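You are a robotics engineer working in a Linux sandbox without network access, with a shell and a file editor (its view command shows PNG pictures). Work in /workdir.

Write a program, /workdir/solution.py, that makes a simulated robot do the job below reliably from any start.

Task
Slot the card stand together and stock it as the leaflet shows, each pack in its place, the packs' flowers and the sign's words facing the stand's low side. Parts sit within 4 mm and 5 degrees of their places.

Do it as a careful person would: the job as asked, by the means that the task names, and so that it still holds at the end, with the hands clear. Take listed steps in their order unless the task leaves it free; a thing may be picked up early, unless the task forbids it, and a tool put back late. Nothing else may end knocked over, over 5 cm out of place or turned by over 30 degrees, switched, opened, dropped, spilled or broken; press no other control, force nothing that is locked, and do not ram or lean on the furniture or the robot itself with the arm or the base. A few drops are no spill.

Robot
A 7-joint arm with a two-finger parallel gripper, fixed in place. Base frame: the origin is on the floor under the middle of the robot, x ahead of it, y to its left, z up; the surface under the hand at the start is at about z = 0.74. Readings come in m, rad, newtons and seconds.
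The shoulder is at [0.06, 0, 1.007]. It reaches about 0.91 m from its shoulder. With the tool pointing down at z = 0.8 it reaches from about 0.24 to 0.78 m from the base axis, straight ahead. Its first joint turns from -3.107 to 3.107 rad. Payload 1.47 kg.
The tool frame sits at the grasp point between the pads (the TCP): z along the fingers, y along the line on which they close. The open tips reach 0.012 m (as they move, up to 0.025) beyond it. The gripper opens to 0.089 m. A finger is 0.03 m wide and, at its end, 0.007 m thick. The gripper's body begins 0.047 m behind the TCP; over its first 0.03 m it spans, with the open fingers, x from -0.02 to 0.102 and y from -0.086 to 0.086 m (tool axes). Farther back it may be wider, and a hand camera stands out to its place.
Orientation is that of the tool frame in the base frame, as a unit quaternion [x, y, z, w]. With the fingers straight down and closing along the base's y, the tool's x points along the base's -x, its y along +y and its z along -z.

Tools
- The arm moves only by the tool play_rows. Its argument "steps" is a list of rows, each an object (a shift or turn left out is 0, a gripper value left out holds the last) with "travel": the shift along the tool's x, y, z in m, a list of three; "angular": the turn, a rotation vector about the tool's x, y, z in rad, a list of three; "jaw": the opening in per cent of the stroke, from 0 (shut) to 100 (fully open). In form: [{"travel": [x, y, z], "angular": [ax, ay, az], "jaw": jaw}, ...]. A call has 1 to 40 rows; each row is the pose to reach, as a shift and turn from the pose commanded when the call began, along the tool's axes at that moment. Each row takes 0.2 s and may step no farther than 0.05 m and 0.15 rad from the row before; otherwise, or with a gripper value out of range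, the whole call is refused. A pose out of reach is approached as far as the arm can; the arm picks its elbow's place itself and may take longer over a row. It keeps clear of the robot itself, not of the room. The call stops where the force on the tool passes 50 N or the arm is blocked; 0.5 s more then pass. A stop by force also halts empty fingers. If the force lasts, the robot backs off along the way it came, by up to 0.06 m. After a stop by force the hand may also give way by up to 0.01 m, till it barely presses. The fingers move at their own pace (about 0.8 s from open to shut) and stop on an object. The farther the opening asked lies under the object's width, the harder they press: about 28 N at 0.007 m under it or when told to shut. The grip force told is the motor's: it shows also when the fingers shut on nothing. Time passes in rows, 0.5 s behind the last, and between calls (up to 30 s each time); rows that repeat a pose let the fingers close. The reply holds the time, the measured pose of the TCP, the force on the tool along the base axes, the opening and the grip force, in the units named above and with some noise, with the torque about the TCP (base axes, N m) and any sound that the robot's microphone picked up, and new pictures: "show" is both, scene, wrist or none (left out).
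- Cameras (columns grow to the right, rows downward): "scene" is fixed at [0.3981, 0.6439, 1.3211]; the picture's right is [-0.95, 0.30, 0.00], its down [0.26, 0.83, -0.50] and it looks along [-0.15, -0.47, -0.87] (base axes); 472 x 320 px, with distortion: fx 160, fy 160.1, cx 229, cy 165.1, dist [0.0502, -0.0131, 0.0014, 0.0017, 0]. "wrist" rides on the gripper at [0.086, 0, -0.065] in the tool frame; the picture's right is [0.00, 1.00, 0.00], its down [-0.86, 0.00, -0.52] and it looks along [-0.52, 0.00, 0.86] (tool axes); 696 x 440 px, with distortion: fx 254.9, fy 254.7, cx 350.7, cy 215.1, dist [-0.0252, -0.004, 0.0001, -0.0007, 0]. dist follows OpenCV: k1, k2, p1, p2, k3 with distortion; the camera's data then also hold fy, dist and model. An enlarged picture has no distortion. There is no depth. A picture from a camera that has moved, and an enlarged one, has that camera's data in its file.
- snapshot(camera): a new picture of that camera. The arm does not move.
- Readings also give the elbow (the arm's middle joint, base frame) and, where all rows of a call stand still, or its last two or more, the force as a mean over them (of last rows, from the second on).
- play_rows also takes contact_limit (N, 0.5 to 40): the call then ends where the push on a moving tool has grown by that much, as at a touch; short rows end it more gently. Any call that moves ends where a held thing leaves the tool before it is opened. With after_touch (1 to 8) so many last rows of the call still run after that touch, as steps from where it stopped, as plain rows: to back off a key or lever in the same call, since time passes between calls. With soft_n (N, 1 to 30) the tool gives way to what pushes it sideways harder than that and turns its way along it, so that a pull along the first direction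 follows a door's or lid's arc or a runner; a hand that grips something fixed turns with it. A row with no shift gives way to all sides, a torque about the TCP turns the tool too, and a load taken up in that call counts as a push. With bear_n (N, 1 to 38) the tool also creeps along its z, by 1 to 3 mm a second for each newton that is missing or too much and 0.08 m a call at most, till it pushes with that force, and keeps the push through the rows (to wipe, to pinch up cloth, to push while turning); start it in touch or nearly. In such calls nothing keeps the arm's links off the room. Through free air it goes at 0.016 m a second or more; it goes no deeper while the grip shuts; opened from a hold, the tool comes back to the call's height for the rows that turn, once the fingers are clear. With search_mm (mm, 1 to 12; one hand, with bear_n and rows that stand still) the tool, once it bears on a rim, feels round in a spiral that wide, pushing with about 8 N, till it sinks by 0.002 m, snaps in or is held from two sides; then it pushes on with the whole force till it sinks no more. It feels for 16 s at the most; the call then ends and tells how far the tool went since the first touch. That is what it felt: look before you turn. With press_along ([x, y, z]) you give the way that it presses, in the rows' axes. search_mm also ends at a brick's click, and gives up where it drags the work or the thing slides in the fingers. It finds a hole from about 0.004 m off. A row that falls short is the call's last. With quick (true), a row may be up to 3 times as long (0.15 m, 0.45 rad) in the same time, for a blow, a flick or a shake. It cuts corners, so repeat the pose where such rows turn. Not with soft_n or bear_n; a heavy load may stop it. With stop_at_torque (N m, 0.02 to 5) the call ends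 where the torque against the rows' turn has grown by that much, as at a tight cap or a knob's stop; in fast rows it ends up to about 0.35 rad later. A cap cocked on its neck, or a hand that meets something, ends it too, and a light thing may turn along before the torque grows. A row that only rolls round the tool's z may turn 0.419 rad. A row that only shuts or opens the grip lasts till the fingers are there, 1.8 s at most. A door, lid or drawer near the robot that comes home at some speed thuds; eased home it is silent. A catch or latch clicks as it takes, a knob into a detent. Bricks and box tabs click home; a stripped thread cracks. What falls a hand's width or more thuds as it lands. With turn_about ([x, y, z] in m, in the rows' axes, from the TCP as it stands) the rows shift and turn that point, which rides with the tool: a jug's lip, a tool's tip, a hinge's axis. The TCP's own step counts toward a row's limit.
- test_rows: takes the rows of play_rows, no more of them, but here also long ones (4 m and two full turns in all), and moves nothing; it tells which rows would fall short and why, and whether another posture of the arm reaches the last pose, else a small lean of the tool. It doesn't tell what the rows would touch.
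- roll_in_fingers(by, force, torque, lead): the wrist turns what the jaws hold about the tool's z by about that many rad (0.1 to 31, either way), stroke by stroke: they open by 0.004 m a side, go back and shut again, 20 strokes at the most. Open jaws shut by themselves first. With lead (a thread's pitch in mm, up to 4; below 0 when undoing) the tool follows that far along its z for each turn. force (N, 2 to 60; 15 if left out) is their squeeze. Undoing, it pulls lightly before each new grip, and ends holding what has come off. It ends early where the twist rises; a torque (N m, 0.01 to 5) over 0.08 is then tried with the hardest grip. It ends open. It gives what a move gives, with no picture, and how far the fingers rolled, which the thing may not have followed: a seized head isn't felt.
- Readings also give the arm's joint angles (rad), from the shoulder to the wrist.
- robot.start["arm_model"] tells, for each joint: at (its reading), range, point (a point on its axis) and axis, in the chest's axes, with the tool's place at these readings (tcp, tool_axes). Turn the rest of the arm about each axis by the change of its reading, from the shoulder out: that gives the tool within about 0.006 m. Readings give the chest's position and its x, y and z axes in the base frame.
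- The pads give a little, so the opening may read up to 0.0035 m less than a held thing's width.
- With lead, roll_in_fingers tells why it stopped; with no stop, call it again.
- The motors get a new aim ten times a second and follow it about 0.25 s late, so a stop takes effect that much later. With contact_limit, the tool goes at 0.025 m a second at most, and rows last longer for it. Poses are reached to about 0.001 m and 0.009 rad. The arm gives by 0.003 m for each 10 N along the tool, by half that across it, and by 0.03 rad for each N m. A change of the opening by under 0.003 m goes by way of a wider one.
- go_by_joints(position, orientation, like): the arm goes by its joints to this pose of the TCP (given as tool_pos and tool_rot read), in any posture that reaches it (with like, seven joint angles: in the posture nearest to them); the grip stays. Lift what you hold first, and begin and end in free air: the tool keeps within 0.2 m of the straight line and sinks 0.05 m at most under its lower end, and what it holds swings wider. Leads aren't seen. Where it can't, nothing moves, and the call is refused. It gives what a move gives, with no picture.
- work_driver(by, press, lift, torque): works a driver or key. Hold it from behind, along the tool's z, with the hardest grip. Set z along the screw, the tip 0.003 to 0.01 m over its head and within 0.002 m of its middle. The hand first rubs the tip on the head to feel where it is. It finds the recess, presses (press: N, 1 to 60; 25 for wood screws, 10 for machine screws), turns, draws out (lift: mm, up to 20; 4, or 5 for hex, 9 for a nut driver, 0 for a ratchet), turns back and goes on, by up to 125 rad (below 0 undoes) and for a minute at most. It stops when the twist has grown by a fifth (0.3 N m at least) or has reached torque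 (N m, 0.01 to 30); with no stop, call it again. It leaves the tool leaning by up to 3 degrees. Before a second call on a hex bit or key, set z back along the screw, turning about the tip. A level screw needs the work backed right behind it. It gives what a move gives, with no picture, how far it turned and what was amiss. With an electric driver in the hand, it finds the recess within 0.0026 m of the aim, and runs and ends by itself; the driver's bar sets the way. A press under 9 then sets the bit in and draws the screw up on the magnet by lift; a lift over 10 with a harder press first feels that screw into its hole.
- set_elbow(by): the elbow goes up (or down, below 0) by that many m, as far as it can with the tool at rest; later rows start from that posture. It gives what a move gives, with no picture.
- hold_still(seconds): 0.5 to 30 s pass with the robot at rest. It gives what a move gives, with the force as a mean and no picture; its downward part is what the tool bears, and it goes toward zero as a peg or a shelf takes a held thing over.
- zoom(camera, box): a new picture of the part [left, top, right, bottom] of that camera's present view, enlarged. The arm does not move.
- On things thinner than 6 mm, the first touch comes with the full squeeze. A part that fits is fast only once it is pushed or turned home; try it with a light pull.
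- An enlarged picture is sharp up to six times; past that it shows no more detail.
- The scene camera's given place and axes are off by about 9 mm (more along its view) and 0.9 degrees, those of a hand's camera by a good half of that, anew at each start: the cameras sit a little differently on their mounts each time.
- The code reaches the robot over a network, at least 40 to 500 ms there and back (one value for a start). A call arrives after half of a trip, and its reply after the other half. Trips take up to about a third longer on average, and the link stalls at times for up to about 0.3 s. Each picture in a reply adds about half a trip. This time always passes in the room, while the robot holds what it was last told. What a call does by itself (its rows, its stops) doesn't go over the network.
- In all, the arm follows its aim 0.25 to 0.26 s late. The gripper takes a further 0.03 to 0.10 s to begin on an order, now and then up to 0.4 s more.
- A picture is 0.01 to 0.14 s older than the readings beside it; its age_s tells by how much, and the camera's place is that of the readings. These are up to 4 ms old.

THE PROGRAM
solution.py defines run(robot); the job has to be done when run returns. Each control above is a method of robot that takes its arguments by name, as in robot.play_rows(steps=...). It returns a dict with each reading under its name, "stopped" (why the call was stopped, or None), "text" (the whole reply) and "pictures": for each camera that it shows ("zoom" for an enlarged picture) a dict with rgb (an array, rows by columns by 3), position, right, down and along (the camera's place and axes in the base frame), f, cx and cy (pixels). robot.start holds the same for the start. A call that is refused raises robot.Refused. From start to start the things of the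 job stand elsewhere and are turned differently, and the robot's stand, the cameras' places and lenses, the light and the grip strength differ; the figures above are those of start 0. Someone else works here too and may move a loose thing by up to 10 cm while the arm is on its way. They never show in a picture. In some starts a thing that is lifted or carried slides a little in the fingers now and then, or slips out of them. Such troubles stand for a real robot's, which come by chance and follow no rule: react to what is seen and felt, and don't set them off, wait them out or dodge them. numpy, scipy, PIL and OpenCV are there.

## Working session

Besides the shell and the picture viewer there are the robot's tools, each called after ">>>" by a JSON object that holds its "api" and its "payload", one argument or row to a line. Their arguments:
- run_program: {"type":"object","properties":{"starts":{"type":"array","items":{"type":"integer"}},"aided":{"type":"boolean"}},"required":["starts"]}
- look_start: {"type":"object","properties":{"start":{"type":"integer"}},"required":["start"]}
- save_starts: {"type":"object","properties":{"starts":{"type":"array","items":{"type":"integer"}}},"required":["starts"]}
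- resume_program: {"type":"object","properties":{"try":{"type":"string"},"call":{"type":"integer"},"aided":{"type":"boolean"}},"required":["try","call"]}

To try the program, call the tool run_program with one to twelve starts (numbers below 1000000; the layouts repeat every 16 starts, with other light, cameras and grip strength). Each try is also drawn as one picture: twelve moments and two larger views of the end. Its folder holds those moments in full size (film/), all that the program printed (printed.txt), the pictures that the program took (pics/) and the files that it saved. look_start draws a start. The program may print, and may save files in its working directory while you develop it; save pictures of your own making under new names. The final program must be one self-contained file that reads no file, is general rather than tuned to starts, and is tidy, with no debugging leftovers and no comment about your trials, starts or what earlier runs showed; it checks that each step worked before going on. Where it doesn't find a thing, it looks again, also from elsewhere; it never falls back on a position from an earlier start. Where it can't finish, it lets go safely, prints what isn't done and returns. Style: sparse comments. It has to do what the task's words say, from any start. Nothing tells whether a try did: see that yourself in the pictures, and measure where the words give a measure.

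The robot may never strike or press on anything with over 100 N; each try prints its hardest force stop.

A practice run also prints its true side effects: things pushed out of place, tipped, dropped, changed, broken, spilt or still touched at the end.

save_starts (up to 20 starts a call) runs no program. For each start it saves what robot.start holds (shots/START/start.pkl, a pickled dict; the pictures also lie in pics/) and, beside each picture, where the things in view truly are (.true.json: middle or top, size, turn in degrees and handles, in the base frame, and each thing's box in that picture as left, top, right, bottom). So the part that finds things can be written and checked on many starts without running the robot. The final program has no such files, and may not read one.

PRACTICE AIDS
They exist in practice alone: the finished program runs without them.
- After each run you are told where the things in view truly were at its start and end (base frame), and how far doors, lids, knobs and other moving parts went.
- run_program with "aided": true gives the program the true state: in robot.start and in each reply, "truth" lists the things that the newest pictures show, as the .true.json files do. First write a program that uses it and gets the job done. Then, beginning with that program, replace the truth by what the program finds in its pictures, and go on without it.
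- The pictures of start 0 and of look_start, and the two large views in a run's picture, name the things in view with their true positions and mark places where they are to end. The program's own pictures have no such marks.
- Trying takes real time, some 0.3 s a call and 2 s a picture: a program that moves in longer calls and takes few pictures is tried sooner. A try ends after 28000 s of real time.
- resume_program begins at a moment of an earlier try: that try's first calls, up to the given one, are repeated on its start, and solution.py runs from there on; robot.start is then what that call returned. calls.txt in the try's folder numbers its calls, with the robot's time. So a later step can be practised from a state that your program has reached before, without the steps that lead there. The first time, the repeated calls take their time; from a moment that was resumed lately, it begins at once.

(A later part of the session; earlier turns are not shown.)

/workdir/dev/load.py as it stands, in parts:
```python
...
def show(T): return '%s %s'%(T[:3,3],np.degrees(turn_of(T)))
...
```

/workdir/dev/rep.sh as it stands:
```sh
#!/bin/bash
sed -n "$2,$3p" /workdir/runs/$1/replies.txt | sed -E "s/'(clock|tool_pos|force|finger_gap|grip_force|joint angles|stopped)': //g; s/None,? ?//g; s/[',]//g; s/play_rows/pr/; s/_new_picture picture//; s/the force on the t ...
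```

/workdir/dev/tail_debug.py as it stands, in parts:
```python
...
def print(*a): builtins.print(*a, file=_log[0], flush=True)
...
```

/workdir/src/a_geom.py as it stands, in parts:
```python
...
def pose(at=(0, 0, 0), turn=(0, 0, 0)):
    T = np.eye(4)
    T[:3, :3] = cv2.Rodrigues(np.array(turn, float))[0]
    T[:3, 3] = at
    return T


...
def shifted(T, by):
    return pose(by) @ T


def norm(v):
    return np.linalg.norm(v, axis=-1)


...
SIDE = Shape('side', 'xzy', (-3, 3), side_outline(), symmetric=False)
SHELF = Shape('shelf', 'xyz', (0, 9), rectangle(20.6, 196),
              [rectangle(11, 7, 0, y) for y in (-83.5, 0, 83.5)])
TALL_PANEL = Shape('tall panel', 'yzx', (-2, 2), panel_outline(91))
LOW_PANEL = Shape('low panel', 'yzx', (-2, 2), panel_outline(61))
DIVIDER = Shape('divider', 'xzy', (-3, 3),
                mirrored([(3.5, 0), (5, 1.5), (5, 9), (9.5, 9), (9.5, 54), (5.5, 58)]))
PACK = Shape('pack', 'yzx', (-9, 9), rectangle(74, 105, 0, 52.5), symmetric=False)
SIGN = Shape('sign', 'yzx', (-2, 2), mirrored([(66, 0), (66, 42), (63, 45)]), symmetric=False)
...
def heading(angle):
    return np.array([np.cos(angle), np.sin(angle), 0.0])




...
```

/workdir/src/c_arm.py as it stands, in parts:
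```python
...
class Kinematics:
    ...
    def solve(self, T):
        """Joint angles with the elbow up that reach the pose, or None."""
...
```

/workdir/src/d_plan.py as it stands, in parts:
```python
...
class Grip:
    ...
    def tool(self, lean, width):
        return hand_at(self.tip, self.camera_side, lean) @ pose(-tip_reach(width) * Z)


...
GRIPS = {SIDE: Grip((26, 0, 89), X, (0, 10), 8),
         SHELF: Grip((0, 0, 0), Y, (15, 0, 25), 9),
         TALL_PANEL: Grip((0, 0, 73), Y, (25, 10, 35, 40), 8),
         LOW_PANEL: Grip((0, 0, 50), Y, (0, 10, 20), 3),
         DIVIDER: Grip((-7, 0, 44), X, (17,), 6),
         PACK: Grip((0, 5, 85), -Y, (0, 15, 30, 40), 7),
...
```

```bash
cd /workdir && cat src/f_job.py; cat dev/tail_debug.py
```

```text
# ---------------------------------------------------------------- the job

class Job:
    def __init__(self, robot):
        self.arm = Arm(robot)
        self.to_do = leaflet()
        self.scene = self.mat = self.mat_halves = None
        self.held = self.in_hand = None

    # ---- moving about

    def reaches(self, *poses):
        return all(self.arm.kinematics.solve(T) is not None for T in poses)

    def travel(self, goal, gap=None):
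        """Goes to the goal, or as near above it as is clear of everything."""
        arm = self.arm
        points = hand_points(max(arm.gap, gap or 0))[::9]
        if self.held:
            points = np.vstack([points, apply(self.in_hand, self.held.shape.points[::3])])
        path = arm.arc_to(goal, self.in_hand[:3, 2] if self.held else -Z)
        lifts = np.pad([max(0, self.scene.lift_needed(apply(T, points))) for T in path], 1)
        lifts = np.max([lifts[:-2], lifts[1:-1], lifts[2:]], axis=0)
        heights = lifts + [T[2, 3] for T in path]
        heights = np.minimum(np.maximum.accumulate(heights), np.maximum.accumulate(heights[::-1])[::-1])
        path = [shifted(T, (height - T[2, 3]) * Z) for T, height in zip(path, heights)]
        if not arm.move(*path, gap=gap, rest=3) or apart(arm.pose, path[-1])[0] > 10:
            raise Setback(f"the arm did not get there ({arm.reply['stopped']})")

    def look_at(self, patch, camera_side, lean, distance, points=None):
        goal = viewpoint(patch[:3, 3], camera_side, lean, distance)
        if not self.reaches(goal):
            return []
        arm = self.arm
        if abs(arm.reply['joint angles'][2]) > 0.8 or apart(arm.aim, goal)[1] > 0.7:
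            above, there = (shifted(T, max(0, self.scene.top + 95 - T[2, 3]) * Z) for T in (arm.aim, goal))
            if arm.move(above, rest=0):
                arm.take_posture(there)
        self.travel(goal, FULL_GAP)
        return [arm.picture(points)]

    # ---- finding things

    def find_foot(self):
        arm, k = self.arm, self.arm.kinematics
        first = k.bearing(arm.pose[:3, 3])
        for turn in (0, -0.6, 0.6, -1.2, 1.2, -1.8, 1.8):
            side = heading(first + turn)
            target = k.shoulder * (1, 1, 0) + 520 * side + (TABLE + 8) * Z
            if not arm.take_posture(viewpoint(target, side, 22, 430)):
                continue
            arm.set_gap(FULL_GAP)
            views = [arm.picture()]
            field = EdgeField(views, pose(target, (first + turn) * Z), (280, 420))
            feet = [Body(FOOT, T) for T in field.candidates(FOOT, np.eye(4), 1, 4)]
            feet += [turned_round(foot) for foot in feet]
            for foot in feet:
                search(foot, views, [], (6, 6, 12, 0.01, 0.01, 0.05))
                fit(foot, views, [], (9, 9, 15, 0.02, 0.02, 0.1), reaches=(4, 3, 2, 2))
            feet = [f for f in feet if f.support > 0.8 and views[0].sees(f.corners, []).mean() > 0.5]
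            if feet:
                return max(feet, key=lambda f: f.support)
        raise Setback('the foot was not found')

    def calibrate(self):
        foot, lens = self.scene.foot, self.arm.lens
        bearing = self.arm.kinematics.bearing(foot.middle)
        overview = self.look_at(foot.pose, heading(bearing), 16, 470)
        views = []
        for swing, lean, distance in ((1.5, 0, 250), (1.4, 42, 320), (-1.5, 38, 310), (-2.5, 12, 260)):
            views += self.look_at(foot.pose @ pose(FOOT.middle), heading(bearing + swing), lean, distance,
                                  apply(foot.pose, FOOT.corners * 1.3))
        fits = {view: Body(FOOT, foot.pose) for view in overview + views}
        for view, body in fits.items():
            search(body, [view], [], (10, 10, 10, 0.01, 0.01, 0.02), count=1500)
            fit(body, [view], [], (20, 20, 20, 0.04, 0.04, 0.1), reaches=(3, 2, 1, 1, 0.7, 0.5))
        views = [view for view, body in fits.items() if body.support > 0.75]
        if len(views) < 4 or not overview:
            raise Setback('the foot was not seen well enough')
        reconcile(lens, foot, views, [fits[view].pose for view in views])
        foot.pose = max((foot, turned_round(foot)), key=lambda f: fit(f, views, [], (1, 1, 1, 0.01, 0.01, 0.01))).pose
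        if fit(foot, views, [], (1, 1, 1, 0.001, 0.001, 0.01)) < 0.8:
            raise Setback('the views of the foot disagree')
        self.mat, self.mat_halves = mat_in(overview[0], foot)
        if self.mat[:3, 0] @ heading(bearing) < 0:
            self.mat = self.mat @ HALF_TURN
        return views

    def missing(self, shape):
        return sum(s.shape is shape for s in self.to_do) - sum(b.shape is shape for b in self.scene.loose)

    def survey(self):
        views = []
        reach = self.mat_halves[1] - 70
        box = block_points(((-self.mat_halves[0], self.mat_halves[0]), (-170, 170), (0, 110)), 9999)
        stations = np.linspace(-reach, reach, int(reach / 80) + 1)
        for lean, row in ((34, stations), (4, stations[::-1])):
            for y in row:
                for ease in (0, 0.5, 1):
                    patch = self.mat @ pose(y * Y)
                    view = self.look_at(patch, patch[:3, 0], lean + ease * (19 - lean), 370, apply(patch, box))
                    views += view
                    if view:
                        break
        return views

    def find_parts(self, views):
        scene = self.scene
        field = EdgeField(views, self.mat, self.mat_halves + 60)
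        known = list(scene.loose)
        for shape in RACK_RESTS:
            if self.missing(shape):
                scene.find(shape, self.missing(shape), field, views)
        for body in scene.loose:
            scene.refit(body, views)
        scene.read_faces([b for b in scene.loose if b not in known], views)
        scene.surveyed = True

    # ---- one part

    def choose(self, step):
        """A loose part for the step, and the tool's pose in that part's axes."""
        scene, grip = self.scene, GRIPS[step.shape]
        width = step.shape.size @ grip.axis
        seat = step.seat_on(scene.foot)
        parts = [b for b in scene.loose if b.shape is step.shape and b.colour == step.colour]
        for body in parts:
            if body.shape.symmetric and body.pose[:3, 0] @ seat[:3, 0] < 0:
                body.pose = body.pose @ HALF_TURN
        for lean in grip.leans:
            tool = grip.tool(lean, width)
            for body in sorted(parts, key=lambda b: norm(b.middle - self.arm.kinematics.shoulder)):
                grasp = body.pose @ tool
                if self.reaches(grasp, shifted(grasp, (step.shape.size[2] + 25) * Z), seat @ tool):
                    return body, tool
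        raise Setback('it is out of reach' if parts else 'it was not found')

    def pick(self, step):
        arm, scene, grip = self.arm, self.scene, GRIPS[step.shape]
        body, tool = self.choose(step)
        width = step.shape.size @ grip.axis
        depth = step.shape.size[2] - grip.tip[2]
        above = shifted(body.pose @ tool, (depth + 55) * Z)
        options = [T for T in (above @ pose(-50 * Y), above @ pose(50 * Y)) if self.reaches(T)] or [above]
        self.travel(max(options, key=lambda T: scene.share_seen(body, (T @ CAMERA)[:3, 3])), width + 14)
        views = [arm.picture(body.corners, 15)]
        before = body.pose
        support = fit(body, views, scene.bodies, (1, 1, 0.2, 0.003, 0.003, 0.02), scene.level + RACK_TOP)
        print('  look', round(support, 2), show(inverse(before) @ body.pose))
        if support < 0.5:
            raise Setback('it is no longer where it was')
        grasp = body.pose @ tool
        self.travel(shifted(grasp, (depth + 12) * Z))
        if not arm.move(grasp, pace=4, limit=5, rest=1):
            raise Setback('the fingers met something')
        arm.set_gap(0)
        print('  gap', arm.gap, arm.force, show(inverse(grasp) @ arm.pose))
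        if not -3.6 < arm.gap - width < 1.5:
            raise Setback('the fingers did not close on it')
        slid = inverse(body.pose @ tool) @ arm.pose
        self.in_hand = inverse(tool @ pose(slid[:3, 3] * (1, 0, 1), turn_of(slid) * Y))
        self.held = body
        scene.loose.remove(body)
        arm.picture(body.corners, 15)
        if not arm.move(shifted(arm.aim, 20 * Z), pace=5, rest=0):
            raise Setback('it did not come free')

    def align(self, step, views):
        """Measures the stand and how the part sits in the fingers; gives the part's seat."""
        arm, scene, body, grip = self.arm, self.scene, self.held, GRIPS[step.shape]
        seat = step.seat_on(scene.foot)
        views.append(arm.picture(np.vstack([apply(arm.pose @ self.in_hand, step.shape.corners),
                                            apply(seat, step.shape.corners), scene.foot.corners])))
        expected = body.pose = views[-1].tool @ self.in_hand
        tip, axis = np.array(grip.tip, float), grip.axis
        firm = fit(body, views[-1:], scene.bodies, np.r_[0.3 + 0.2 * axis, 0.01 - 0.005 * axis], pivot=tip)
        slid = Body(body.shape, body.pose)
        spread = np.r_[5 - 4.7 * axis, 0.005 + 0.1 * axis]
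        search(slid, views[-1:], scene.bodies, spread, pivot=tip)
        fit(slid, views[-1:], scene.bodies, spread, pivot=tip, prior=body.pose)
        print('  held', round(firm, 2), show(inverse(expected) @ body.pose), '| slid', round(slid.support, 2),
              show(inverse(expected) @ slid.pose))
        if slid.support > firm + 0.08 and body.shape is SHELF:
            body.pose = slid.pose
        self.in_hand = inverse(views[-1].tool) @ body.pose
        before = scene.foot.pose
        support = scene.track_stand(views, [body])
        print('  foot', round(support, 2), show(inverse(before) @ scene.foot.pose))
        if support < 0.5:
            raise Setback('the stand is no longer where it was')
        return step.seat_on(scene.foot)

    def tool_for(self, step, seat, offset):
        mouth = pose((14 - step.drop) * Z) if step.shape is SIGN else pose(11 * Z)
        bow = mouth @ pose(turn=-np.radians(step.bow) * Y) @ inverse(mouth)
        return seat @ pose(offset) @ bow @ inverse(self.in_hand)

    def insert(self, step):
        arm, views = self.arm, []
        self.travel(self.tool_for(step, step.seat_on(self.scene.foot), step.way[0]))
        seat = self.align(step, views)
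        height = (inverse(seat) @ self.held.pose)[2, 3]
        arm.move(self.tool_for(step, seat, (*step.way[0][:2], height)), rest=0)
        if not arm.move(*(self.tool_for(step, seat, offset) for offset in step.way), pace=4, limit=5):
            raise Setback('it met something on its way in')
        height = step.way[-1][2]
        for nudge in ((0, 0), (0, 0), (0.7, 0), (-0.7, 0), (0, 0.8), (0, -0.8)):
            seat = self.align(step, views)
            goals = [self.tool_for(step, seat, (*nudge, z)) for z in (height - 1, step.drop or -3)]
            arm.move(*goals, pace=1.5, limit=9, rest=1)
            height = (inverse(seat) @ arm.pose @ self.in_hand)[2, 3]
            print('  down', show(inverse(seat) @ arm.pose @ self.in_hand), arm.force, str(arm.reply['stopped'])[:18])
            if height < step.drop + 1.5:
                return
            height += 5
            views.clear()
            arm.move(shifted(arm.aim, 5 * Z), pace=2)
        raise Setback('it does not go in')

    def release(self, step):
        arm, scene, body, grip = self.arm, self.scene, self.held, GRIPS[step.shape]
        arm.set_gap(step.shape.size @ grip.axis + grip.slack)
        self.held = None
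        body.pose = step.seat_on(scene.foot)
        scene.placed.append(body)
        depth = step.shape.size[2] - grip.tip[2]
        arm.move(arm.aim @ pose(-(depth + 8) * Z), pace=5, rest=0)

    def check(self, step):
        arm, scene = self.arm, self.scene
        body = scene.placed[-1]
        grip, foot = GRIPS[step.shape], scene.foot.pose
        aside = -130 * X if grip.axis[0] else -130 * np.copysign(1, step.seat[1]) * Y
        views = self.look_at(body.pose @ pose(step.shape.middle + aside), foot[:3, :3] @ grip.camera_side, 10, 200,
                             np.vstack([b.corners for b in scene.stand]))
        before = scene.foot.pose
        support = scene.track_stand(views)
        spread = (1.5, 1.5, 3, 0.03, 0.03, 0.01)
        search(body, views, scene.bodies, spread)
        fit(body, views, scene.bodies, spread, prior=step.seat_on(scene.foot))
        print('  foot', round(support, 2), show(inverse(before) @ scene.foot.pose))
        print('  seated', round(body.support, 2), show(inverse(step.seat_on(scene.foot)) @ body.pose))
        body.pose = step.seat_on(scene.foot)

    def work(self):
        self.scene = scene = Scene(self.find_foot())
        views = self.calibrate()
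        print('lens', self.arm.lens.error * [1, 1, 1, 1e3, 1e3, 1e3, 1e3], show(scene.foot.pose), show(inverse(scene.foot.pose) @ self.mat), self.mat_halves)
        views += self.survey()
        calibrate(self.arm.lens, [scene.foot], views, [scene.level + 3], (3, 2, 2, 1.5, 1, 1, 0.7))
        print('lens', self.arm.lens.error * [1, 1, 1, 1e3, 1e3, 1e3, 1e3], show(scene.foot.pose))
        self.find_parts(views)
        calibrate(self.arm.lens, scene.bodies, views, [scene.level + 3] + [scene.level + RACK_TOP] * len(scene.loose), (1, 0.7, 0.5))
        scene.foot.pose = pose(scene.foot.pose[:3, 3], yaw_of(scene.foot.pose) * Z)
        print('lens', self.arm.lens.error * [1, 1, 1, 1e3, 1e3, 1e3, 1e3], show(scene.foot.pose))
        for b in scene.loose:
            print(' ', b.shape.name, b.colour, round(b.support, 2), show(inverse(scene.foot.pose) @ b.pose))
        while self.to_do:
            step = self.to_do[0]
            print(step.name, self.arm.reply['clock'], self.arm.reply['joint angles'])
            self.pick(step)
            self.insert(step)
            self.release(step)
            self.check(step)
            self.to_do.pop(0)


def run(robot):
    Job(robot).work()


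# ---- development harness
import builtins, pickle, time, traceback
np.set_printoptions(precision=2, suppress=True, linewidth=200)
_log = []
def show(T): return '%s %s' % (T[:3, 3], np.degrees(turn_of(T)))
def print(*a): builtins.print(*a, file=_log[0], flush=True)
_run, _init, _picture, _jobs, _states = run, Job.__init__, Arm.picture, [], []
def _job_init(self, robot):
    _jobs.append(self); _init(self, robot)
def _pack(b): return b and (b.shape.name, b.pose.copy(), b.colour)
def _new_picture(self, *a, **k):
    v = _picture(self, *a, **k); j = _jobs[0]; s = j.scene
    _states.append(dict(call=self.robot.calls, who=traceback.extract_stack()[-2].name, gap=self.gap, lens=self.lens.error.copy(),
        step=j.to_do[0].name if j.to_do else '', foot=s and _pack(s.foot), loose=s and [_pack(b) for b in s.loose], placed=s and [_pack(b) for b in s.placed],
        held=_pack(j.held), in_hand=j.in_hand, truth=self.robot.truth, mat=(j.mat, j.mat_halves)))
    if j.held and self.robot.truth:
        m = apply(v.tool @ j.in_hand, j.held.shape.middle)
        t = min(self.robot.truth, key=lambda t: norm(np.array(t['centre']) * 1000 - m))
        print('    TRUE', t['name'], (np.array(t['centre']) * 1000 - m + np.mean(self.biases, 0)[:3]) @ (v.tool @ j.in_hand)[:3, :3], t.get('tilt'))
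    return v
Job.__init__, Arm.picture = _job_init, _new_picture
class _Spy:
    def __init__(s, r): s.r, s.calls, s.truth, s.start, s.Refused, s.f = r, 0, None, r.start, r.Refused, open('replies.txt', 'w')
    def __getattr__(s, n):
        def call(**k):
            s.calls += 1
            r = getattr(s.r, n)(**k); s.truth = r.get('truth')
            builtins.print(s.calls, n, [f.name for f in traceback.extract_stack()[-4:-1]], len(k.get('steps', ())), {q: r.get(q) for q in ('clock', 'tool_pos', 'force', 'finger_gap', 'grip_force', 'joint angles', 'stopped')},
                           [l for l in r['text'].split('\n') if 'sound' in l.lower() or 'hear' in l.lower() or 'short' in l.lower()], file=s.f, flush=True)
            return r
        return call
def run(robot):
    _log.append(open('log.txt', 'w')); t = time.time()
    try: _run(_Spy(robot))
    except Exception:
        print(traceback.format_exc()); builtins.print(traceback.format_exc().split('\n')[-2])
    builtins.print('left', [s.name for s in _jobs[0].to_do][:3], 'real', round(time.time() - t), 'cpu', round(time.process_time()))
    pickle.dump(_states, open('states.pkl', 'wb'))
```

```bash
cd /workdir && grep -v '^    [^T]' runs/011_start3/log.txt | tail -42 | cut -c1-170; echo ------; dev/rep.sh 011_start10 26 31
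```

```text
  gap 20.7 [-0.4  0.   0.1] [ 1.21 -0.21 -0.99] [-0.08 -0.   -0.13]
    TRUE stand shelf [0.37 0.91 0.69] 1
    TRUE stand shelf [ 0.42  0.84 -0.07] 0
  held 0.85 [ 0.05 -0.11  0.01] [-0.14  0.01  0.17] | slid 0.85 [ 0.09  0.3  -0.47] [-0.63  0.01  0.15]
  foot 0.96 [-0.12  0.   -0.01] [-0.    0.    0.08]
    TRUE stand shelf [-0.58  0.67 -1.69] 0
  held 0.76 [ 0.07 -0.37 -0.16] [-0.17  0.01 -0.01] | slid 0.9 [ 0.05  0.09 -1.72] [ 0.02  0.01 -0.09]
  foot 0.95 [ 0.11  0.1  -0.06] [-0.01 -0.    0.02]
  down [ 0.64 -0.46 -0.74] [-0.12  0.08 -0.08] [-1.5 -1.6  3.5] None
  foot 0.96 [ 0.3  -0.15 -0.04] [ 0.    0.01 -0.06]
  seated 0.91 [ 0.75 -0.45 -0.66] [-0.21 -0.95 -0.23]
front tall panel 262.2 [0.642, -0.19, 0.07, 2.218, 0.211, 1.138, -1.744]
  look 0.95 [-0.11 -0.19 -0.01] [0.03 0.03 0.01]
  gap 4.0 [-0.4  0.   0.8] [ 0.2   0.92 -0.09] [0.11 0.11 0.29]
    TRUE tall panel [ 0.18  0.69 -0.25] 0
    TRUE tall panel [ 0.08  0.77 -1.16] 0
  held 0.94 [ 0.04 -0.05 -0.03] [0.01 0.04 0.03] | slid 0.94 [ 0.04  1.71 -1.63] [1.45 0.04 0.03]
  foot 0.93 [ 0.12 -0.15 -0.02] [ 0.   -0.   -0.04]
    TRUE tall panel [ 0.23  0.34 -0.53] 0
  held 0.93 [ 0.04 -0.04 -0.03] [0.01 0.01 0.06] | slid 0.93 [ 0.03  1.48 -1.58] [1.05 0.   0.04]
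  foot 0.93 [-0.01  0.14  0.03] [0.   0.   0.02]
  down [ 0.51 -0.57 33.03] [-0.03  0.11  0.  ] [-0.4  0.  -0.4] stopped in row 17:
    TRUE tall panel [ 0.38  1.37 -0.6 ] 0
  held 0.93 [ 0.02  0.06 -0.01] [ 0.03 -0.01  0.05] | slid 0.93 [ 0.01  1.8  -2.25] [ 0.81 -0.02  0.03]
  foot 0.91 [-0.24 -0.11 -0.02] [ 0.   -0.    0.01]
  down [0.81 0.11 0.47] [0.04 0.01 0.01] [ 0.  -1.1  2.7] None
  foot 0.95 [0.19 0.22 0.06] [ 0.    0.   -0.01]
  seated 0.94 [-0.32 -0.1  -0.13] [0.   0.64 0.01]
middle tall panel 303.7 [0.539, -0.295, 0.164, 2.431, 0.262, 1.03, -1.799]
  look 0.96 [-0.13 -0.02 -0.01] [0.04 0.06 0.1 ]
  gap 4.0 [-0.3  0.1  0. ] [ 0.65 -0.87 -0.33] [-0.16  0.01  0.08]
    TRUE tall panel [ 0.1   0.05 -0.04] 0
    TRUE tall panel [  0.11   0.29 -21.53] 1
  held 0.8 [ 0.2  -0.09 -0.04] [-0.04  0.21  0.2 ] | slid 0.87 [  0.18 -13.3   -5.51] [-8.86  0.17  0.36]
  foot 0.92 [-0.15 -0.03 -0.04] [ 0.   -0.    0.05]
Traceback (most recent call last):
  File "solution.py", line 1277, in run
  File "solution.py", line 1241, in run
  File "solution.py", line 1234, in work
  File "solution.py", line 1177, in insert
<run_path>.Setback: it met something on its way in

------
26 pr [look_at travel move] 9 {50.6 [0.2972 -0.2573 1.0009] [0.3 0.2 -0.7] 0.0885 0.1 [-1.009 -0.674 -0.082 2.667 0.586 0.935 -1.388] } []
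27 zoom [look_at ] 0 {} []
28 pr [look_at travel move] 9 {54.3 [0.2973 -0.0807 1.0008] [-0.2 -0.7 0.1] 0.0885 0.0 [-1.295 -1.55 0.367 2.939 0.923 1.524 -1.192] } []
29 zoom [look_at ] 0 {} []
30 pr [look_at travel move] 9 {56.6 [0.31 0.0466 1.002] [0.2 -0.2 1.3] 0.0885 0.0 [-1.068 -2.014 0.538 2.918 1.082 1.792 -0.73] } ["out of reach approached as far as the arm can: row 5 (row 5: the arm
```

```bash
cd /workdir && cat dev/rep.sh dev/load.py dev/pics.py dev/clr.py dev/ed.py dev/build.sh; ls runs/011_start3
```

```text
#!/bin/bash
sed -n "$2,$3p" /workdir/runs/$1/replies.txt | sed -E "s/'(clock|tool_pos|force|finger_gap|grip_force|joint angles|stopped)': //g; s/None,? ?//g; s/[',]//g; s/play_rows/pr/; s/_new_picture picture//; s/the force on the tool changed.*got//" | cut -c1-${4:-200}
import pickle,time,sys,numpy as np
np.set_printoptions(precision=2,suppress=True,linewidth=170)
import glob
for f in sorted(glob.glob('/workdir/src/[a-z]_*.py')):
    exec(open(f).read())
def draw(view,bodies,others=None,floor=-1e9,scale=1):
    im=cv2.resize(view.rgb.astype(np.uint8),None,fx=scale,fy=scale,interpolation=cv2.INTER_CUBIC)
    for b in bodies:
        s=Sighting(b,view,others or bodies,floor)
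        for p in view.project(apply(b.pose,s.points)):
            cv2.circle(im,tuple(np.rint(((p+.5)*scale-.5)*16).astype(int)),12,(255,0,0),-1,cv2.LINE_AA,4)
    return im
def save(name,ims,cols):
    h=max(i.shape[0] for i in ims);w=max(i.shape[1] for i in ims)
    out=np.zeros((h*((len(ims)+cols-1)//cols),w*cols,3),np.uint8)
    for k,i in enumerate(ims): out[k//cols*h:k//cols*h+i.shape[0],k%cols*w:k%cols*w+i.shape[1]]=i
    cv2.imwrite(name,out[...,::-1])
def show(T): return '%s %s'%(T[:3,3],np.degrees(turn_of(T)))
import json,os
SH={s.name:s for s in (FOOT,SIDE,SHELF,TALL_PANEL,LOW_PANEL,DIVIDER,PACK,SIGN)}
def unpack(b): return b and Body(SH[b[0]],b[1].copy(),b[2])
def load_run(run):
    d=glob.glob('/workdir/runs/'+run)[0]; S=pickle.load(open(d+'/states.pkl','rb'))
    files=sorted(glob.glob(d+'/pics/*zoom.png'),key=lambda f:int(os.path.basename(f).split('_')[0]))
    files=files[len(files)-len(S):]
    for s,f in zip(S,files): s['file']=f
    return S
def view_of(s,lens=None):
    p=json.load(open(s['file'][:-3]+'json')); p['rgb']=cv2.imread(s['file'])[...,::-1]
    if lens is None: lens=Lens(); lens.correct(s['lens'])
    return View(p,s['gap'],lens)
def scene_of(s):
    sc=Scene(unpack(s['foot'])); sc.loose=[unpack(b) for b in s['loose']]; sc.placed=[unpack(b) for b in s['placed']]; return sc
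KL=np.array([1,1,1,1e3,1e3,1e3,1e3])
exec(open('/workdir/dev/load.py').read())
S=load_run(sys.argv[1])
if len(sys.argv)==2:
    print([(i,s['step'],s['who'],s['call']) for i,s in enumerate(S) if s['who']!='look_at']); sys.exit()
cols,scale,mark=int(sys.argv[2]),float(sys.argv[3]),int(sys.argv[4]); ims=[]
for i in map(int,sys.argv[5:]):
    s=S[i]; v=view_of(s); B=[]
    if mark:
        sc=scene_of(s); B=sc.bodies
        if s['held']: h=unpack(s['held']); h.pose=v.tool@s['in_hand']; B=B+[h]
    ims.append(draw(v,B,scale=scale))
save('/tmp/m.png',ims,cols)
exec(open('/workdir/dev/load.py').read())
sc=Scene(Body(FOOT,np.eye(4)))
j=Job.__new__(Job)
for st in leaflet():
    g=GRIPS[st.shape]; w=st.shape.size@g.axis; out=[]
    for lean in g.leans:
        j.in_hand=inverse(g.tool(lean,w))
        T=j.tool_for(st,pose(st.seat),(0,0,st.drop))
        P=apply(T,hand_points(w+g.slack))
        out.append((lean,min((round(float(b.distance(P).min()),1),b.shape.name) for b in sc.bodies)))
    print(st.name,out)
    sc.placed.append(Body(st.shape,pose(st.seat)))
import re
class F:
    def __init__(s,n):
        import glob
        s.p=glob.glob('/workdir/src/%s*.py'%n)[0]; s.t=open(s.p).read()
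    def r(s,a,b):
        assert s.t.count(a)==1,(s.t.count(a),a); s.t=s.t.replace(a,b); s.w(); return s
    def between(s,a,b,new):
        i=s.t.index(a); j=s.t.index(b,i+1) if b else len(s.t); s.t=s.t[:i]+new+s.t[j:]; s.w(); return s
    def w(s): open(s.p,'w').write(s.t)
#!/bin/bash
cd /workdir
cat src/[a-z]_*.py > solution.py
[ "$1" = final ] || cat dev/tail_debug.py >> solution.py
python3 -c "exec(open('/workdir/solution.py').read())"
calls.txt
film
film.png
log.txt
pics
printed.txt
replies.txt
solution.py
states.pkl
```

```bash
cd /workdir && n=$(wc -l < runs/011_start3/replies.txt); dev/rep.sh 011_start3 $((n-12)) $n 330; cat runs/011_start3/printed.txt; python3 dev/pics.py 011_start3 | tail -c 400; sed -n 30p runs/011_start10/replies.txt
```

```text
151 pr [look_at travel move] 8 {303.7 [0.316 0.2681 0.9369] [0.2 -0.6 -0.6] 0.0889 0.1 [0.539 -0.295 0.164 2.431 0.262 1.03 -1.799] } []
152 zoom [look_at ] 0 {} []
153 pr [pick travel move] 15 {308.6 [0.2139 0.6245 0.9189] [-0.3 -0.5 0.3] 0.018 0.0 [0.892 0.529 0.405 1.604 0.255 0.866 -1.286] } []
154 zoom [pick ] 0 {} []
155 pr [pick travel move] 6 {310.6 [0.2513 0.6599 0.8911] [-0.3 -0.3 -0.5] 0.018 0.0 [0.918 0.73 0.374 1.36 0.197 0.922 -1.29] } []
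156 pr [work pick move] 12 {313.7 [0.2502 0.6592 0.8487] [0.0 -0.3 0.2] 0.018 0.1 [0.942 0.771 0.34 1.403 0.227 0.833 -1.326] } []
157 pr [pick set_gap move] 2 {315.1 [0.2503 0.6593 0.8488] [-0.3 0.1 0.0] 0.004 25.7 [0.942 0.771 0.34 1.405 0.227 0.833 -1.326] } []
158 zoom [pick ] 0 {} []
159 pr [work pick move] 5 {317.7 [0.2504 0.659 0.8692] [0.0 0.0 1.9] 0.004 26.0 [0.939 0.744 0.344 1.391 0.225 0.871 -1.312] } []
160 pr [insert travel move] 15 {322.1 [0.3966 0.4076 1.0153] [0.5 1.3 0.0] 0.004 25.3 [0.421 0.192 0.311 1.726 0.393 1.285 -1.759] } []
161 zoom [align ] 0 {} []
162 pr [work insert move] 1 {323.1 [0.3952 0.407 1.016] [-0.6 0.9 -0.9] 0.004 26.1 [0.421 0.183 0.309 1.735 0.396 1.281 -1.752] } []
163 pr [work insert move] 20 {327.6 [0.3964 0.4101 0.9513] [0.1 1.0 0.3] 0.004 25.6 [0.424 0.234 0.318 1.857 0.412 1.11 -1.817] "stopped in row 19: "} []
<run_path>.Setback: it met something on its way in
left ['middle tall panel', 'back tall panel', 'low panel'] real 335 cpu 25
pick', 121), (38, 'back shelf', 'align', 124), (39, 'back shelf', 'align', 127), (41, 'front tall panel', 'pick', 134), (42, 'front tall panel', 'pick', 138), (43, 'front tall panel', 'align', 141), (44, 'front tall panel', 'align', 144), (45, 'front tall panel', 'align', 147), (47, 'middle tall panel', 'pick', 154), (48, 'middle tall panel', 'pick', 158), (49, 'middle tall panel', 'align', 161)]
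30 play_rows ['look_at', 'travel', 'move'] 9 {'clock': 56.6, 'tool_pos': [0.31, 0.0466, 1.002], 'force': [0.2, -0.2, 1.3], 'finger_gap': 0.0885, 'grip_force': 0.0, 'joint angles': [-1.068, -2.014, 0.538, 2.918, 1.082, 1.792, -0.73], 'stopped': None} ["out of reach, approached as far as the arm can: row 5 (row 5: the arm would meet the robot's body; short by 0.017 m and 0.0 rad)"]
```

View /workdir/runs/011_start3/film.png

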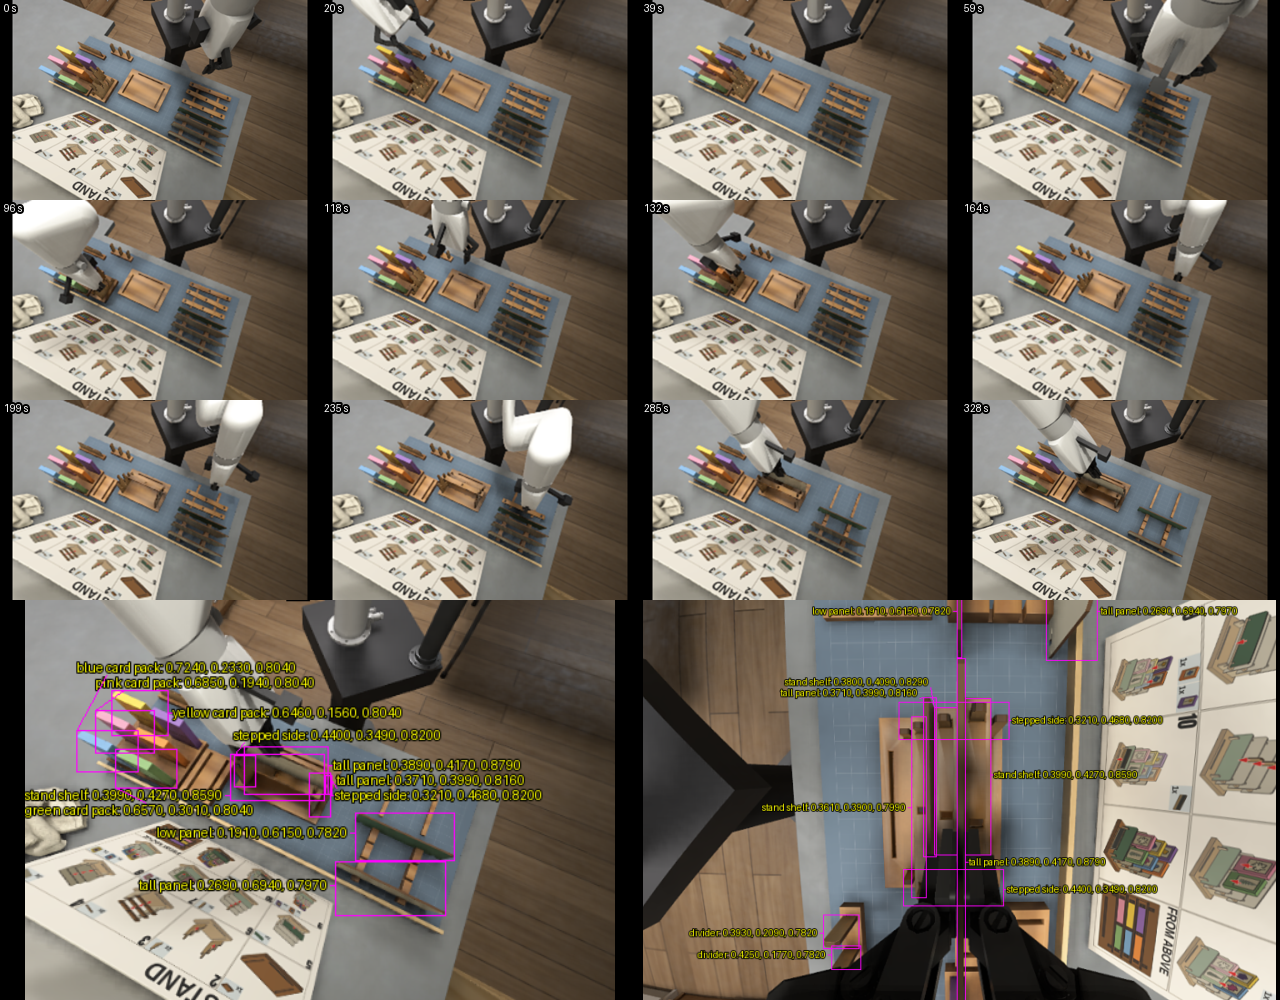

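```bash
cd /workdir && python3 dev/pics.py 011_start3 3 1 0 48 49 43 && python3 -c "
import cv2; print(cv2.imread('/tmp/m.png').shape)"; sed -n 159,160p runs/011_start3/calls.txt | cut -c1-300
```

```text
(441, 2088, 3)
159 317.7 s play_rows
160 322.1 s play_rows
```

View /tmp/m.png

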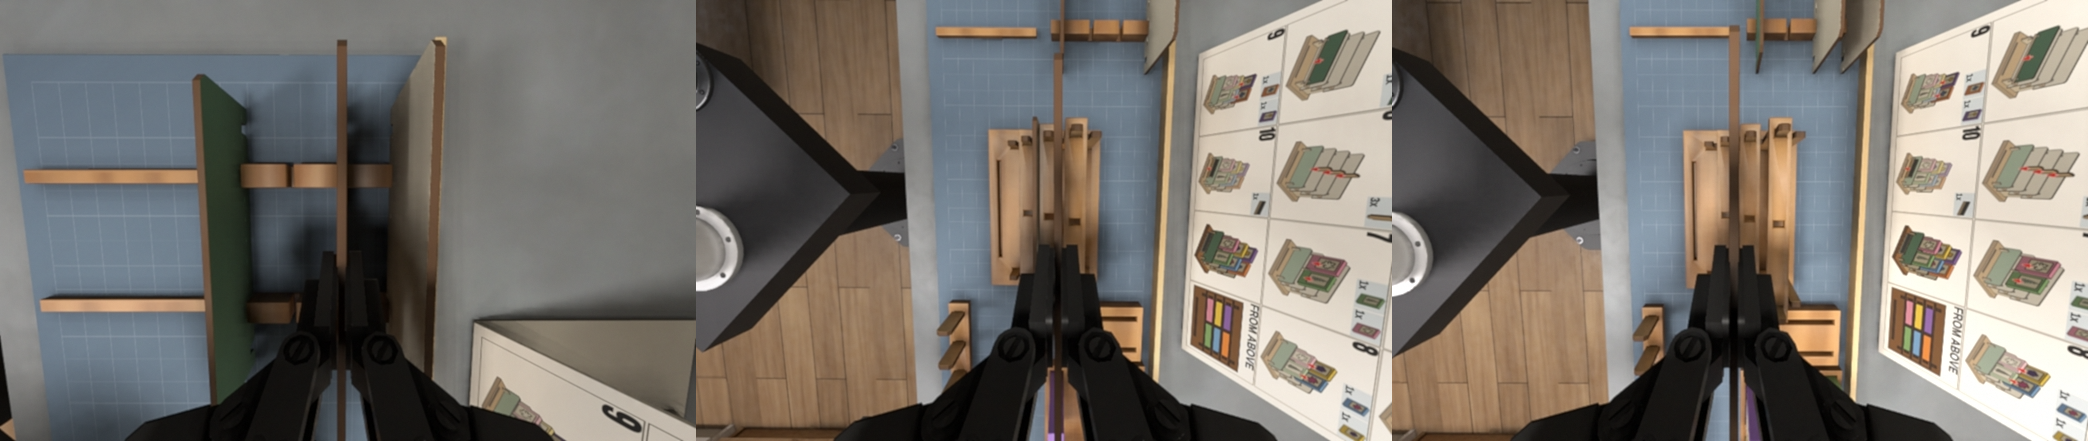

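```bash
cd /workdir && ls shots; ls shots/0 shots/0/pics; python3 - <<'E'
import pickle,json,glob
s=pickle.load(open('shots/0/start.pkl','rb'))
print(s['arm_model'])
t=json.load(open(glob.glob('shots/0/pics/*scene.true.json')[0]))
print(json.dumps(t)[:1800])
E
cat dev/t.py | head -30
```

```text
0
1
10
11
12
13
14
15
2
3
4
5
6
7
8
9
shots/0:
pics
start.pkl

shots/0/pics:
000_scene.json
000_scene.png
000_scene.true.json
000_wrist.json
000_wrist.png
000_wrist.true.json
{'at': [1.2247, -0.62116, -0.59184, 2.14117, -0.33074, 1.53816, -2.40594], 'range': [[-3.05433, 3.05433], [-2.02458, 2.05949], [-3.05433, 3.05433], [-0.05236, 3.15905], [-3.05433, 3.05433], [-1.65806, 3.10669], [-3.05433, 3.05433]], 'point': [[0.06, 0.0, 0.0], [0.06, 0.0, 0.0], [0.0022, -0.1604, 0.2383], [0.0417, -0.137, 0.2636], [0.3142, 0.0756, 0.3257], [0.3142, 0.0756, 0.3257], [0.3706, 0.1266, 0.2287]], 'axis': [[0.0, 0.0, 1.0], [-0.9407, 0.3392, 0.0], [-0.1974, -0.5474, 0.8132], [-0.6268, 0.7083, 0.3247], [0.741, 0.6707, -0.0326], [-0.671, 0.7414, 0.0001], [0.0, 0.0001, -1.0]], 'slides': [False, False, False, False, False, False, False], 'tcp': [0.3706, 0.1267, 0.0789], 'tool_axes': [[-1.0, 0.0001, 0.0], [0.0001, 1.0, 0.0001], [0.0, 0.0001, -1.0]]}
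{"time_s": 0.0, "things": [{"name": "stepped side", "centre": [0.571, 0.313, 0.819], "size": [0.104, 0.006, 0.135], "yaw": 45.0, "tilt": 0, "foot_top_z": [0.752, 0.887], "box": [136, 166, 167, 192]}, {"name": "stepped side", "centre": [0.603, 0.281, 0.819], "size": [0.104, 0.006, 0.135], "yaw": -135.0, "tilt": 0, "foot_top_z": [0.752, 0.887], "box": [134, 152, 158, 186]}, {"name": "low panel", "centre": [0.226, 0.58, 0.782], "size": [0.2, 0.004, 0.061], "yaw": -45.0, "tilt": 0, "foot_top_z": [0.752, 0.813], "box": [242, 202, 304, 236]}, {"name": "tall panel", "centre": [0.252, 0.606, 0.797], "size": [0.2, 0.004, 0.091], "yaw": -45.0, "tilt": 0, "foot_top_z": [0.752, 0.843], "box": [237, 210, 306, 248]}, {"name": "tall panel", "centre": [0.279, 0.632, 0.797], "size": [0.2, 0.004, 0.091], "yaw": -45.0, "tilt": 0, "foot_top_z": [0.752, 0.843], "box": [232, 221, 303, 260]}, {"name": "tall panel", "centre": [0.305, 0.658, 0.797], "size": [0.2, 0.004, 0.091], "yaw": -45.0, "tilt": 0, "foot_top_z": [0.752, 0.843], "box": [227, 234, 299, 276]}, {"name": "stand shelf", "centre": [0.189, 0.542, 0.761], "size": [0.196, 0.021, 0.009], "yaw": -44.0, "tilt": 0, "foot_top_z": [0.757, 0.766], "box": [247, 192, 303, 222]}, {"name": "divider", "centre": [0.429, 0.174, 0.782], "size": [0.019, 0.006, 0.058], "yaw": 45.0, "tilt": 0, "foot_top_z": [0.753, 0.811], "box": [184, 136, 189, 147]}, {"name": "stand shelf", "centre": [0.156, 0.51, 0.761], "size": [0.196, 0.021, 0.009], "yaw": -47.0, "tilt": 0, "foot_top_z": [0.757, 0.766], "box": [252, 181, 306, 211]}, {"name": "divider", "centre": [0.46, 0.142, 0.782], "size": [0.019, 0.006, 0.058], "yaw": 45.0, "tilt": 0, "foot_top_z": [0.753, 0.811], "box": [175, 132, 181, 142]}, {"name": "stand shelf", "centre": [0.124, 0.477, 0.761], "size": [0
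from gs import *
import functools, gs
gs.hand_points=functools.lru_cache(hand_points)
def area(shape,G,gap):
    x,z=np.meshgrid(np.arange(-14.5,15),np.arange(-30,0)+.5); P=np.stack([x.ravel(),0*x.ravel(),z.ravel()+tip_reach(gap)],1)
    return int((shape.distance(apply(G,P))<0).sum())
for name,k,sh,ys,zs,ls,ub in (('low',9,LOW_PANEL,[0,20,40],range(42,56,2),range(0,31,10),[(12,2),(14,2),(14,2.5),(17,0),(17,3)]),('sign',19,SIGN,range(50,68,2),range(28,42,2),range(20,56,5),[(7,2.5),(9,3),(11,4)])):
  for up,bow in ub:
    R=[]
    for y in ys:
        for z in zs:
            for l in ls:
                G=grip((0,y,z),-Y,l,4); a=area(sh,G,4)
                if a>=150: R.append((clear(k,pose(turn=-Y*np.radians(bow))@G,7.,up),a,y,z,l))
    R.sort(reverse=True); best=0; o=[]
    for r in R:
        if r[1]>best+20 and r[0][0]>0.4: o.append(r); best=r[1]
    print(name,up,bow,o)
```

```bash
cd /workdir && cat > dev/lay.py <<'E'
exec(open('/workdir/dev/load.py').read())
NAMES={'stepped side':SIDE,'low panel':LOW_PANEL,'tall panel':TALL_PANEL,'stand shelf':SHELF,'divider':DIVIDER}
def layout(n):
    s=pickle.load(open(f'/workdir/shots/{n}/start.pkl','rb'))
    th=[]
    for c in ('scene','wrist'): th+=json.load(open(f'/workdir/shots/{n}/pics/000_{c}.true.json'))['things']
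    f=[t for t in th if 'foot' in t['name']][0]
    c=np.array(f['centre'])*1000; yaw=np.radians(f['yaw'])
    if f['size'][0]>f['size'][1]: yaw+=np.pi/2
    if heading(yaw)@c<0: yaw+=np.pi
    foot=pose(c,yaw*Z)@pose((9,0,-8))
    return Kinematics(s),foot
RACKED={SIDE:[(68,-152,1,0),(68,-198,1,np.pi)],DIVIDER:[(-131,y,2,0) for y in(-150,-195,-240)],SIGN:[(-78,-340,1,0)],
 PACK:[(x,y,1,0) for x in(10,64,120) for y in(-272,-367)],TALL_PANEL:[(x,280,1,0) for x in(50,87,124)],LOW_PANEL:[(13,280,1,0)],SHELF:[(x,280,6,0) for x in(-40,-86,-132)]}
E
python3 - <<'E'
exec(open('/workdir/dev/lay.py').read())
for n in (0,3,4,5,6,10,11,12):
    k,foot=layout(n); k.low[5]=-1
    print(n,show(foot))
    for lean in (17,8,0):
        t=GRIPS[DIVIDER].tool(lean,6)
        o=[]
        for r in RACKED[DIVIDER][:1]:
            for up in (0,83):
                T=shifted(foot@pose(r[:3])@t,up*Z); o.append((round(norm(T[:2,3])),k.solve(T)))
        print('  ',lean,o, k.solve(foot@pose((-26,0,44))@t))
E
sed -i 's/DIVIDER: Grip((-7, 0, 44), X, (17,), 6)/DIVIDER: Grip((-7, 0, 44), X, (17, 10, 5, 0), 6)/' src/d_plan.py; python3 dev/clr.py | grep divider
```

```text
front divider [(17, (4.0, 'tall panel')), (10, (3.2, 'tall panel')), (5, (2.8, 'tall panel')), (0, (2.5, 'tall panel'))]
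middle divider [(17, (4.0, 'tall panel')), (10, (3.2, 'tall panel')), (5, (2.8, 'tall panel')), (0, (2.5, 'tall panel'))]
back divider [(17, (4.0, 'tall panel')), (10, (3.2, 'tall panel')), (5, (2.8, 'tall panel')), (0, (2.5, 'tall panel'))]Traceback (most recent call last):
  File "<stdin>", line 3, in <module>
  File "<string>", line 7, in layout
IndexError: list index out of range
```

```bash
cd /workdir && python3 -c "
import json
t=json.load(open('shots/0/pics/000_scene.true.json'))
print([(x['name'],x['size'],x.get('yaw')) for x in t['things']][11:])"
```

```text
[('divider', [0.019, 0.006, 0.058], 45.0), ('pink card pack', [0.074, 0.018, 0.105], -45.0), ('green card pack', [0.074, 0.018, 0.105], -45.0), ('yellow card pack', [0.074, 0.018, 0.105], -45.0), ('blue card pack', [0.074, 0.018, 0.105], -45.0)]
```

```bash
cd /workdir && python3 - <<'E'
import re
p='/workdir/dev/lay.py'; t=open(p).read()
i=t.index("    f=[t for"); j=t.index("    return Kin")
t=t[:i]+"""    f=[t for t in th if 'low panel' in t['name']][0]
    c=np.array(f['centre'])*1000; yaw=np.radians(f['yaw'])+np.pi/2
    if heading(yaw)@c<0: yaw+=np.pi
    foot=pose(c,yaw*Z)@pose((-13,-280,-31.5))
"""+t[j:]
open(p,'w').write(t)
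E
python3 - <<'E'
exec(open('/workdir/dev/lay.py').read())
for n in (0,3,4,5,6,10,11,12):
    try: k,foot=layout(n)
    except IndexError: print(n,'no'); continue
    k.low[5]=-1
    print(n,show(foot))
    for lean in (17,8,0):
        t=GRIPS[DIVIDER].tool(lean,6)
        o=[]
        for r in RACKED[DIVIDER][:1]:
            for up in (0,83):
                T=shifted(foot@pose(r[:3])@t,up*Z); o+=[round(norm(T[:2,3])),k.solve(T)]
        print('  ',lean,*o, k.solve(foot@pose((-26,0,44))@t))
E
```

```text
0 [414.8  372.82 750.5 ] [ 0.  0. 45.]
   17 449 [ 0.45 -0.09 -0.    2.73  0.42  0.24 -0.74] 449 [ 0.4  -0.34 -0.    2.67  0.21  0.54 -0.56] [ 0.81  0.02 -0.    2.46 -0.02  0.36  0.05]
   8 453 [ 0.42 -0.04  0.    2.61  0.12  0.45 -0.46] 453 [ 0.41 -0.25 -0.    2.53  0.08  0.73 -0.43] [ 0.81  0.09 -0.    2.3  -0.01  0.61  0.03]
   0 456 [ 0.44  0.02  0.    2.48  0.    0.63 -0.35] 456 [ 0.44 -0.15  0.    2.39  0.    0.9  -0.35] [0.81 0.17 0.   2.15 0.   0.82 0.03]
3 [379.8  407.82 750.5 ] [ 0.  0. 45.]
   17 432 [ 0.58 -0.14 -0.01  2.8   0.31  0.2  -0.51] 432 [ 0.53 -0.4  -0.    2.72  0.14  0.53 -0.37] [ 0.92  0.03 -0.    2.44 -0.11  0.37  0.23]
   8 435 [ 0.55 -0.09 -0.    2.67  0.08  0.43 -0.31] 435 [ 0.54 -0.3  -0.    2.58  0.05  0.73 -0.28] [ 0.92  0.1  -0.    2.29 -0.03  0.62  0.16]
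   0 439 [ 0.56 -0.02  0.    2.53  0.    0.63 -0.23] 439 [ 0.56 -0.2   0.    2.44  0.    0.9  -0.23] [ 0.91  0.18 -0.    2.13  0.    0.83  0.13]
4 [450.8  266.82 750.5 ] [ 0.  0. 45.]
   17 458 [ 0.13 -0.06  0.    2.67  0.55  0.35 -1.16] 458 [ 0.08 -0.29 -0.    2.61  0.33  0.62 -0.96] [ 0.57 -0.1  -0.    2.6   0.17  0.36 -0.36]
   8 461 [ 0.13 -0.02  0.    2.58  0.18  0.48 -0.81] 461 [ 0.12 -0.22 -0.    2.49  0.13  0.76 -0.76] [ 0.57 -0.03  0.    2.45  0.05  0.59 -0.25]
   0 464 [ 0.16  0.03  0.    2.47 -0.    0.64 -0.63] 464 [ 0.16 -0.14  0.    2.38 -0.    0.9  -0.63] [ 0.58  0.05  0.    2.3  -0.    0.79 -0.2 ]
5 [414.8  301.82 750.5 ] [ 0.  0. 45.]
   17 428 [ 0.26 -0.16 -0.01  2.78  0.53  0.3  -1.02] 428 [ 0.2  -0.41 -0.01  2.72  0.29  0.61 -0.81] [ 0.7  -0.13 -0.    2.63  0.08  0.35 -0.16]
   8 432 [ 0.24 -0.11 -0.    2.69  0.16  0.46 -0.69] 432 [ 0.23 -0.32 -0.    2.59  0.11  0.76 -0.63] [ 0.69 -0.06  0.    2.48  0.02  0.58 -0.11]
   0 435 [ 0.26 -0.05  0.    2.57  0.    0.62 -0.52] 435 [ 0.26 -0.23  0.    2.47  0.    0.9  -0.52] [ 0.7   0.03  0.    2.33  0.    0.78 -0.09]
6 [414.8  443.82 750.5 ] [ 0.  0. 45.]
   17 480 [ 0.59  0.01  0.    2.64  0.26  0.22 -0.44] 480 [ 0.57 -0.22 -0.    2.57  0.13  0.5  -0.33] [ 0.91  0.17 -0.    2.26 -0.09  0.41  0.2 ]
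   8 483 [ 0.58  0.05  0.    2.5   0.06  0.45 -0.27] 483 [ 0.57 -0.13  0.    2.42  0.04  0.72 -0.25] [ 0.91  0.24 -0.    2.09 -0.03  0.67  0.14]
   0 487 [ 0.58  0.12  0.    2.36  0.    0.66 -0.2 ] 487 [ 0.58 -0.04  0.    2.27  0.    0.91 -0.2 ] [0.9  0.33 0.   1.92 0.   0.89 0.12]
10 [457.  -80.  750.5] [0. 0. 0.]
   17 387 [-0.76 -0.24 -0.01  2.84  0.57  0.38 -1.29] 387 [-0.83 -0.5  -0.01  2.77  0.34  0.7  -1.08] [-0.23 -0.34 -0.    2.82  0.18  0.38 -0.39]
   8 390 [-0.76 -0.2  -0.    2.77  0.21  0.48 -0.94] 390 [-0.78 -0.42 -0.    2.67  0.14  0.8  -0.87] [-0.23 -0.26 -0.    2.68  0.06  0.59 -0.28]
   0 393 [-0.73 -0.14  0.    2.67  0.    0.61 -0.73] 393 [-0.73 -0.34  0.    2.57 -0.    0.91 -0.73] [-0.22 -0.16  0.    2.54  0.    0.76 -0.22]
11 [457.  -30.  750.5] [0. 0. 0.]
   17 360 [-0.63 -0.38 -0.02  2.97  0.51  0.35 -1.11] 360 [-0.71 -0.67 -0.01  2.88  0.28  0.72 -0.91] [-0.09 -0.38 -0.    2.85  0.07  0.37 -0.15]
   8 363 [-0.64 -0.32 -0.    2.88  0.18  0.48 -0.79] 363 [-0.66 -0.56 -0.    2.77  0.11  0.83 -0.73] [-0.09 -0.29 -0.    2.7   0.02  0.58 -0.1 ]
   0 366 [-0.61 -0.25  0.    2.78 -0.    0.61 -0.61] 366 [-0.61 -0.46  0.    2.66 -0.    0.93 -0.61] [-0.08 -0.19  0.    2.57 -0.    0.76 -0.08]
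12 [485.8  230.82 750.5 ] [ 0.  0. 45.]
   17 490 [ 0.01  0.04  0.01  2.54  0.55  0.4  -1.25] 490 [-0.02 -0.17 -0.    2.49  0.36  0.65 -1.07] [ 0.46 -0.06  0.    2.54  0.25  0.39 -0.55]
   8 492 [ 0.03  0.07  0.    2.46  0.19  0.52 -0.92] 492 [ 0.02 -0.11  0.    2.38  0.14  0.77 -0.86] [ 0.46  0.01  0.    2.4   0.08  0.61 -0.39]
   0 495 [ 0.06  0.12  0.    2.36 -0.    0.66 -0.72] 495 [ 0.06 -0.04  0.    2.27 -0.    0.91 -0.72] [ 0.48  0.09  0.    2.26 -0.    0.8  -0.31]
```

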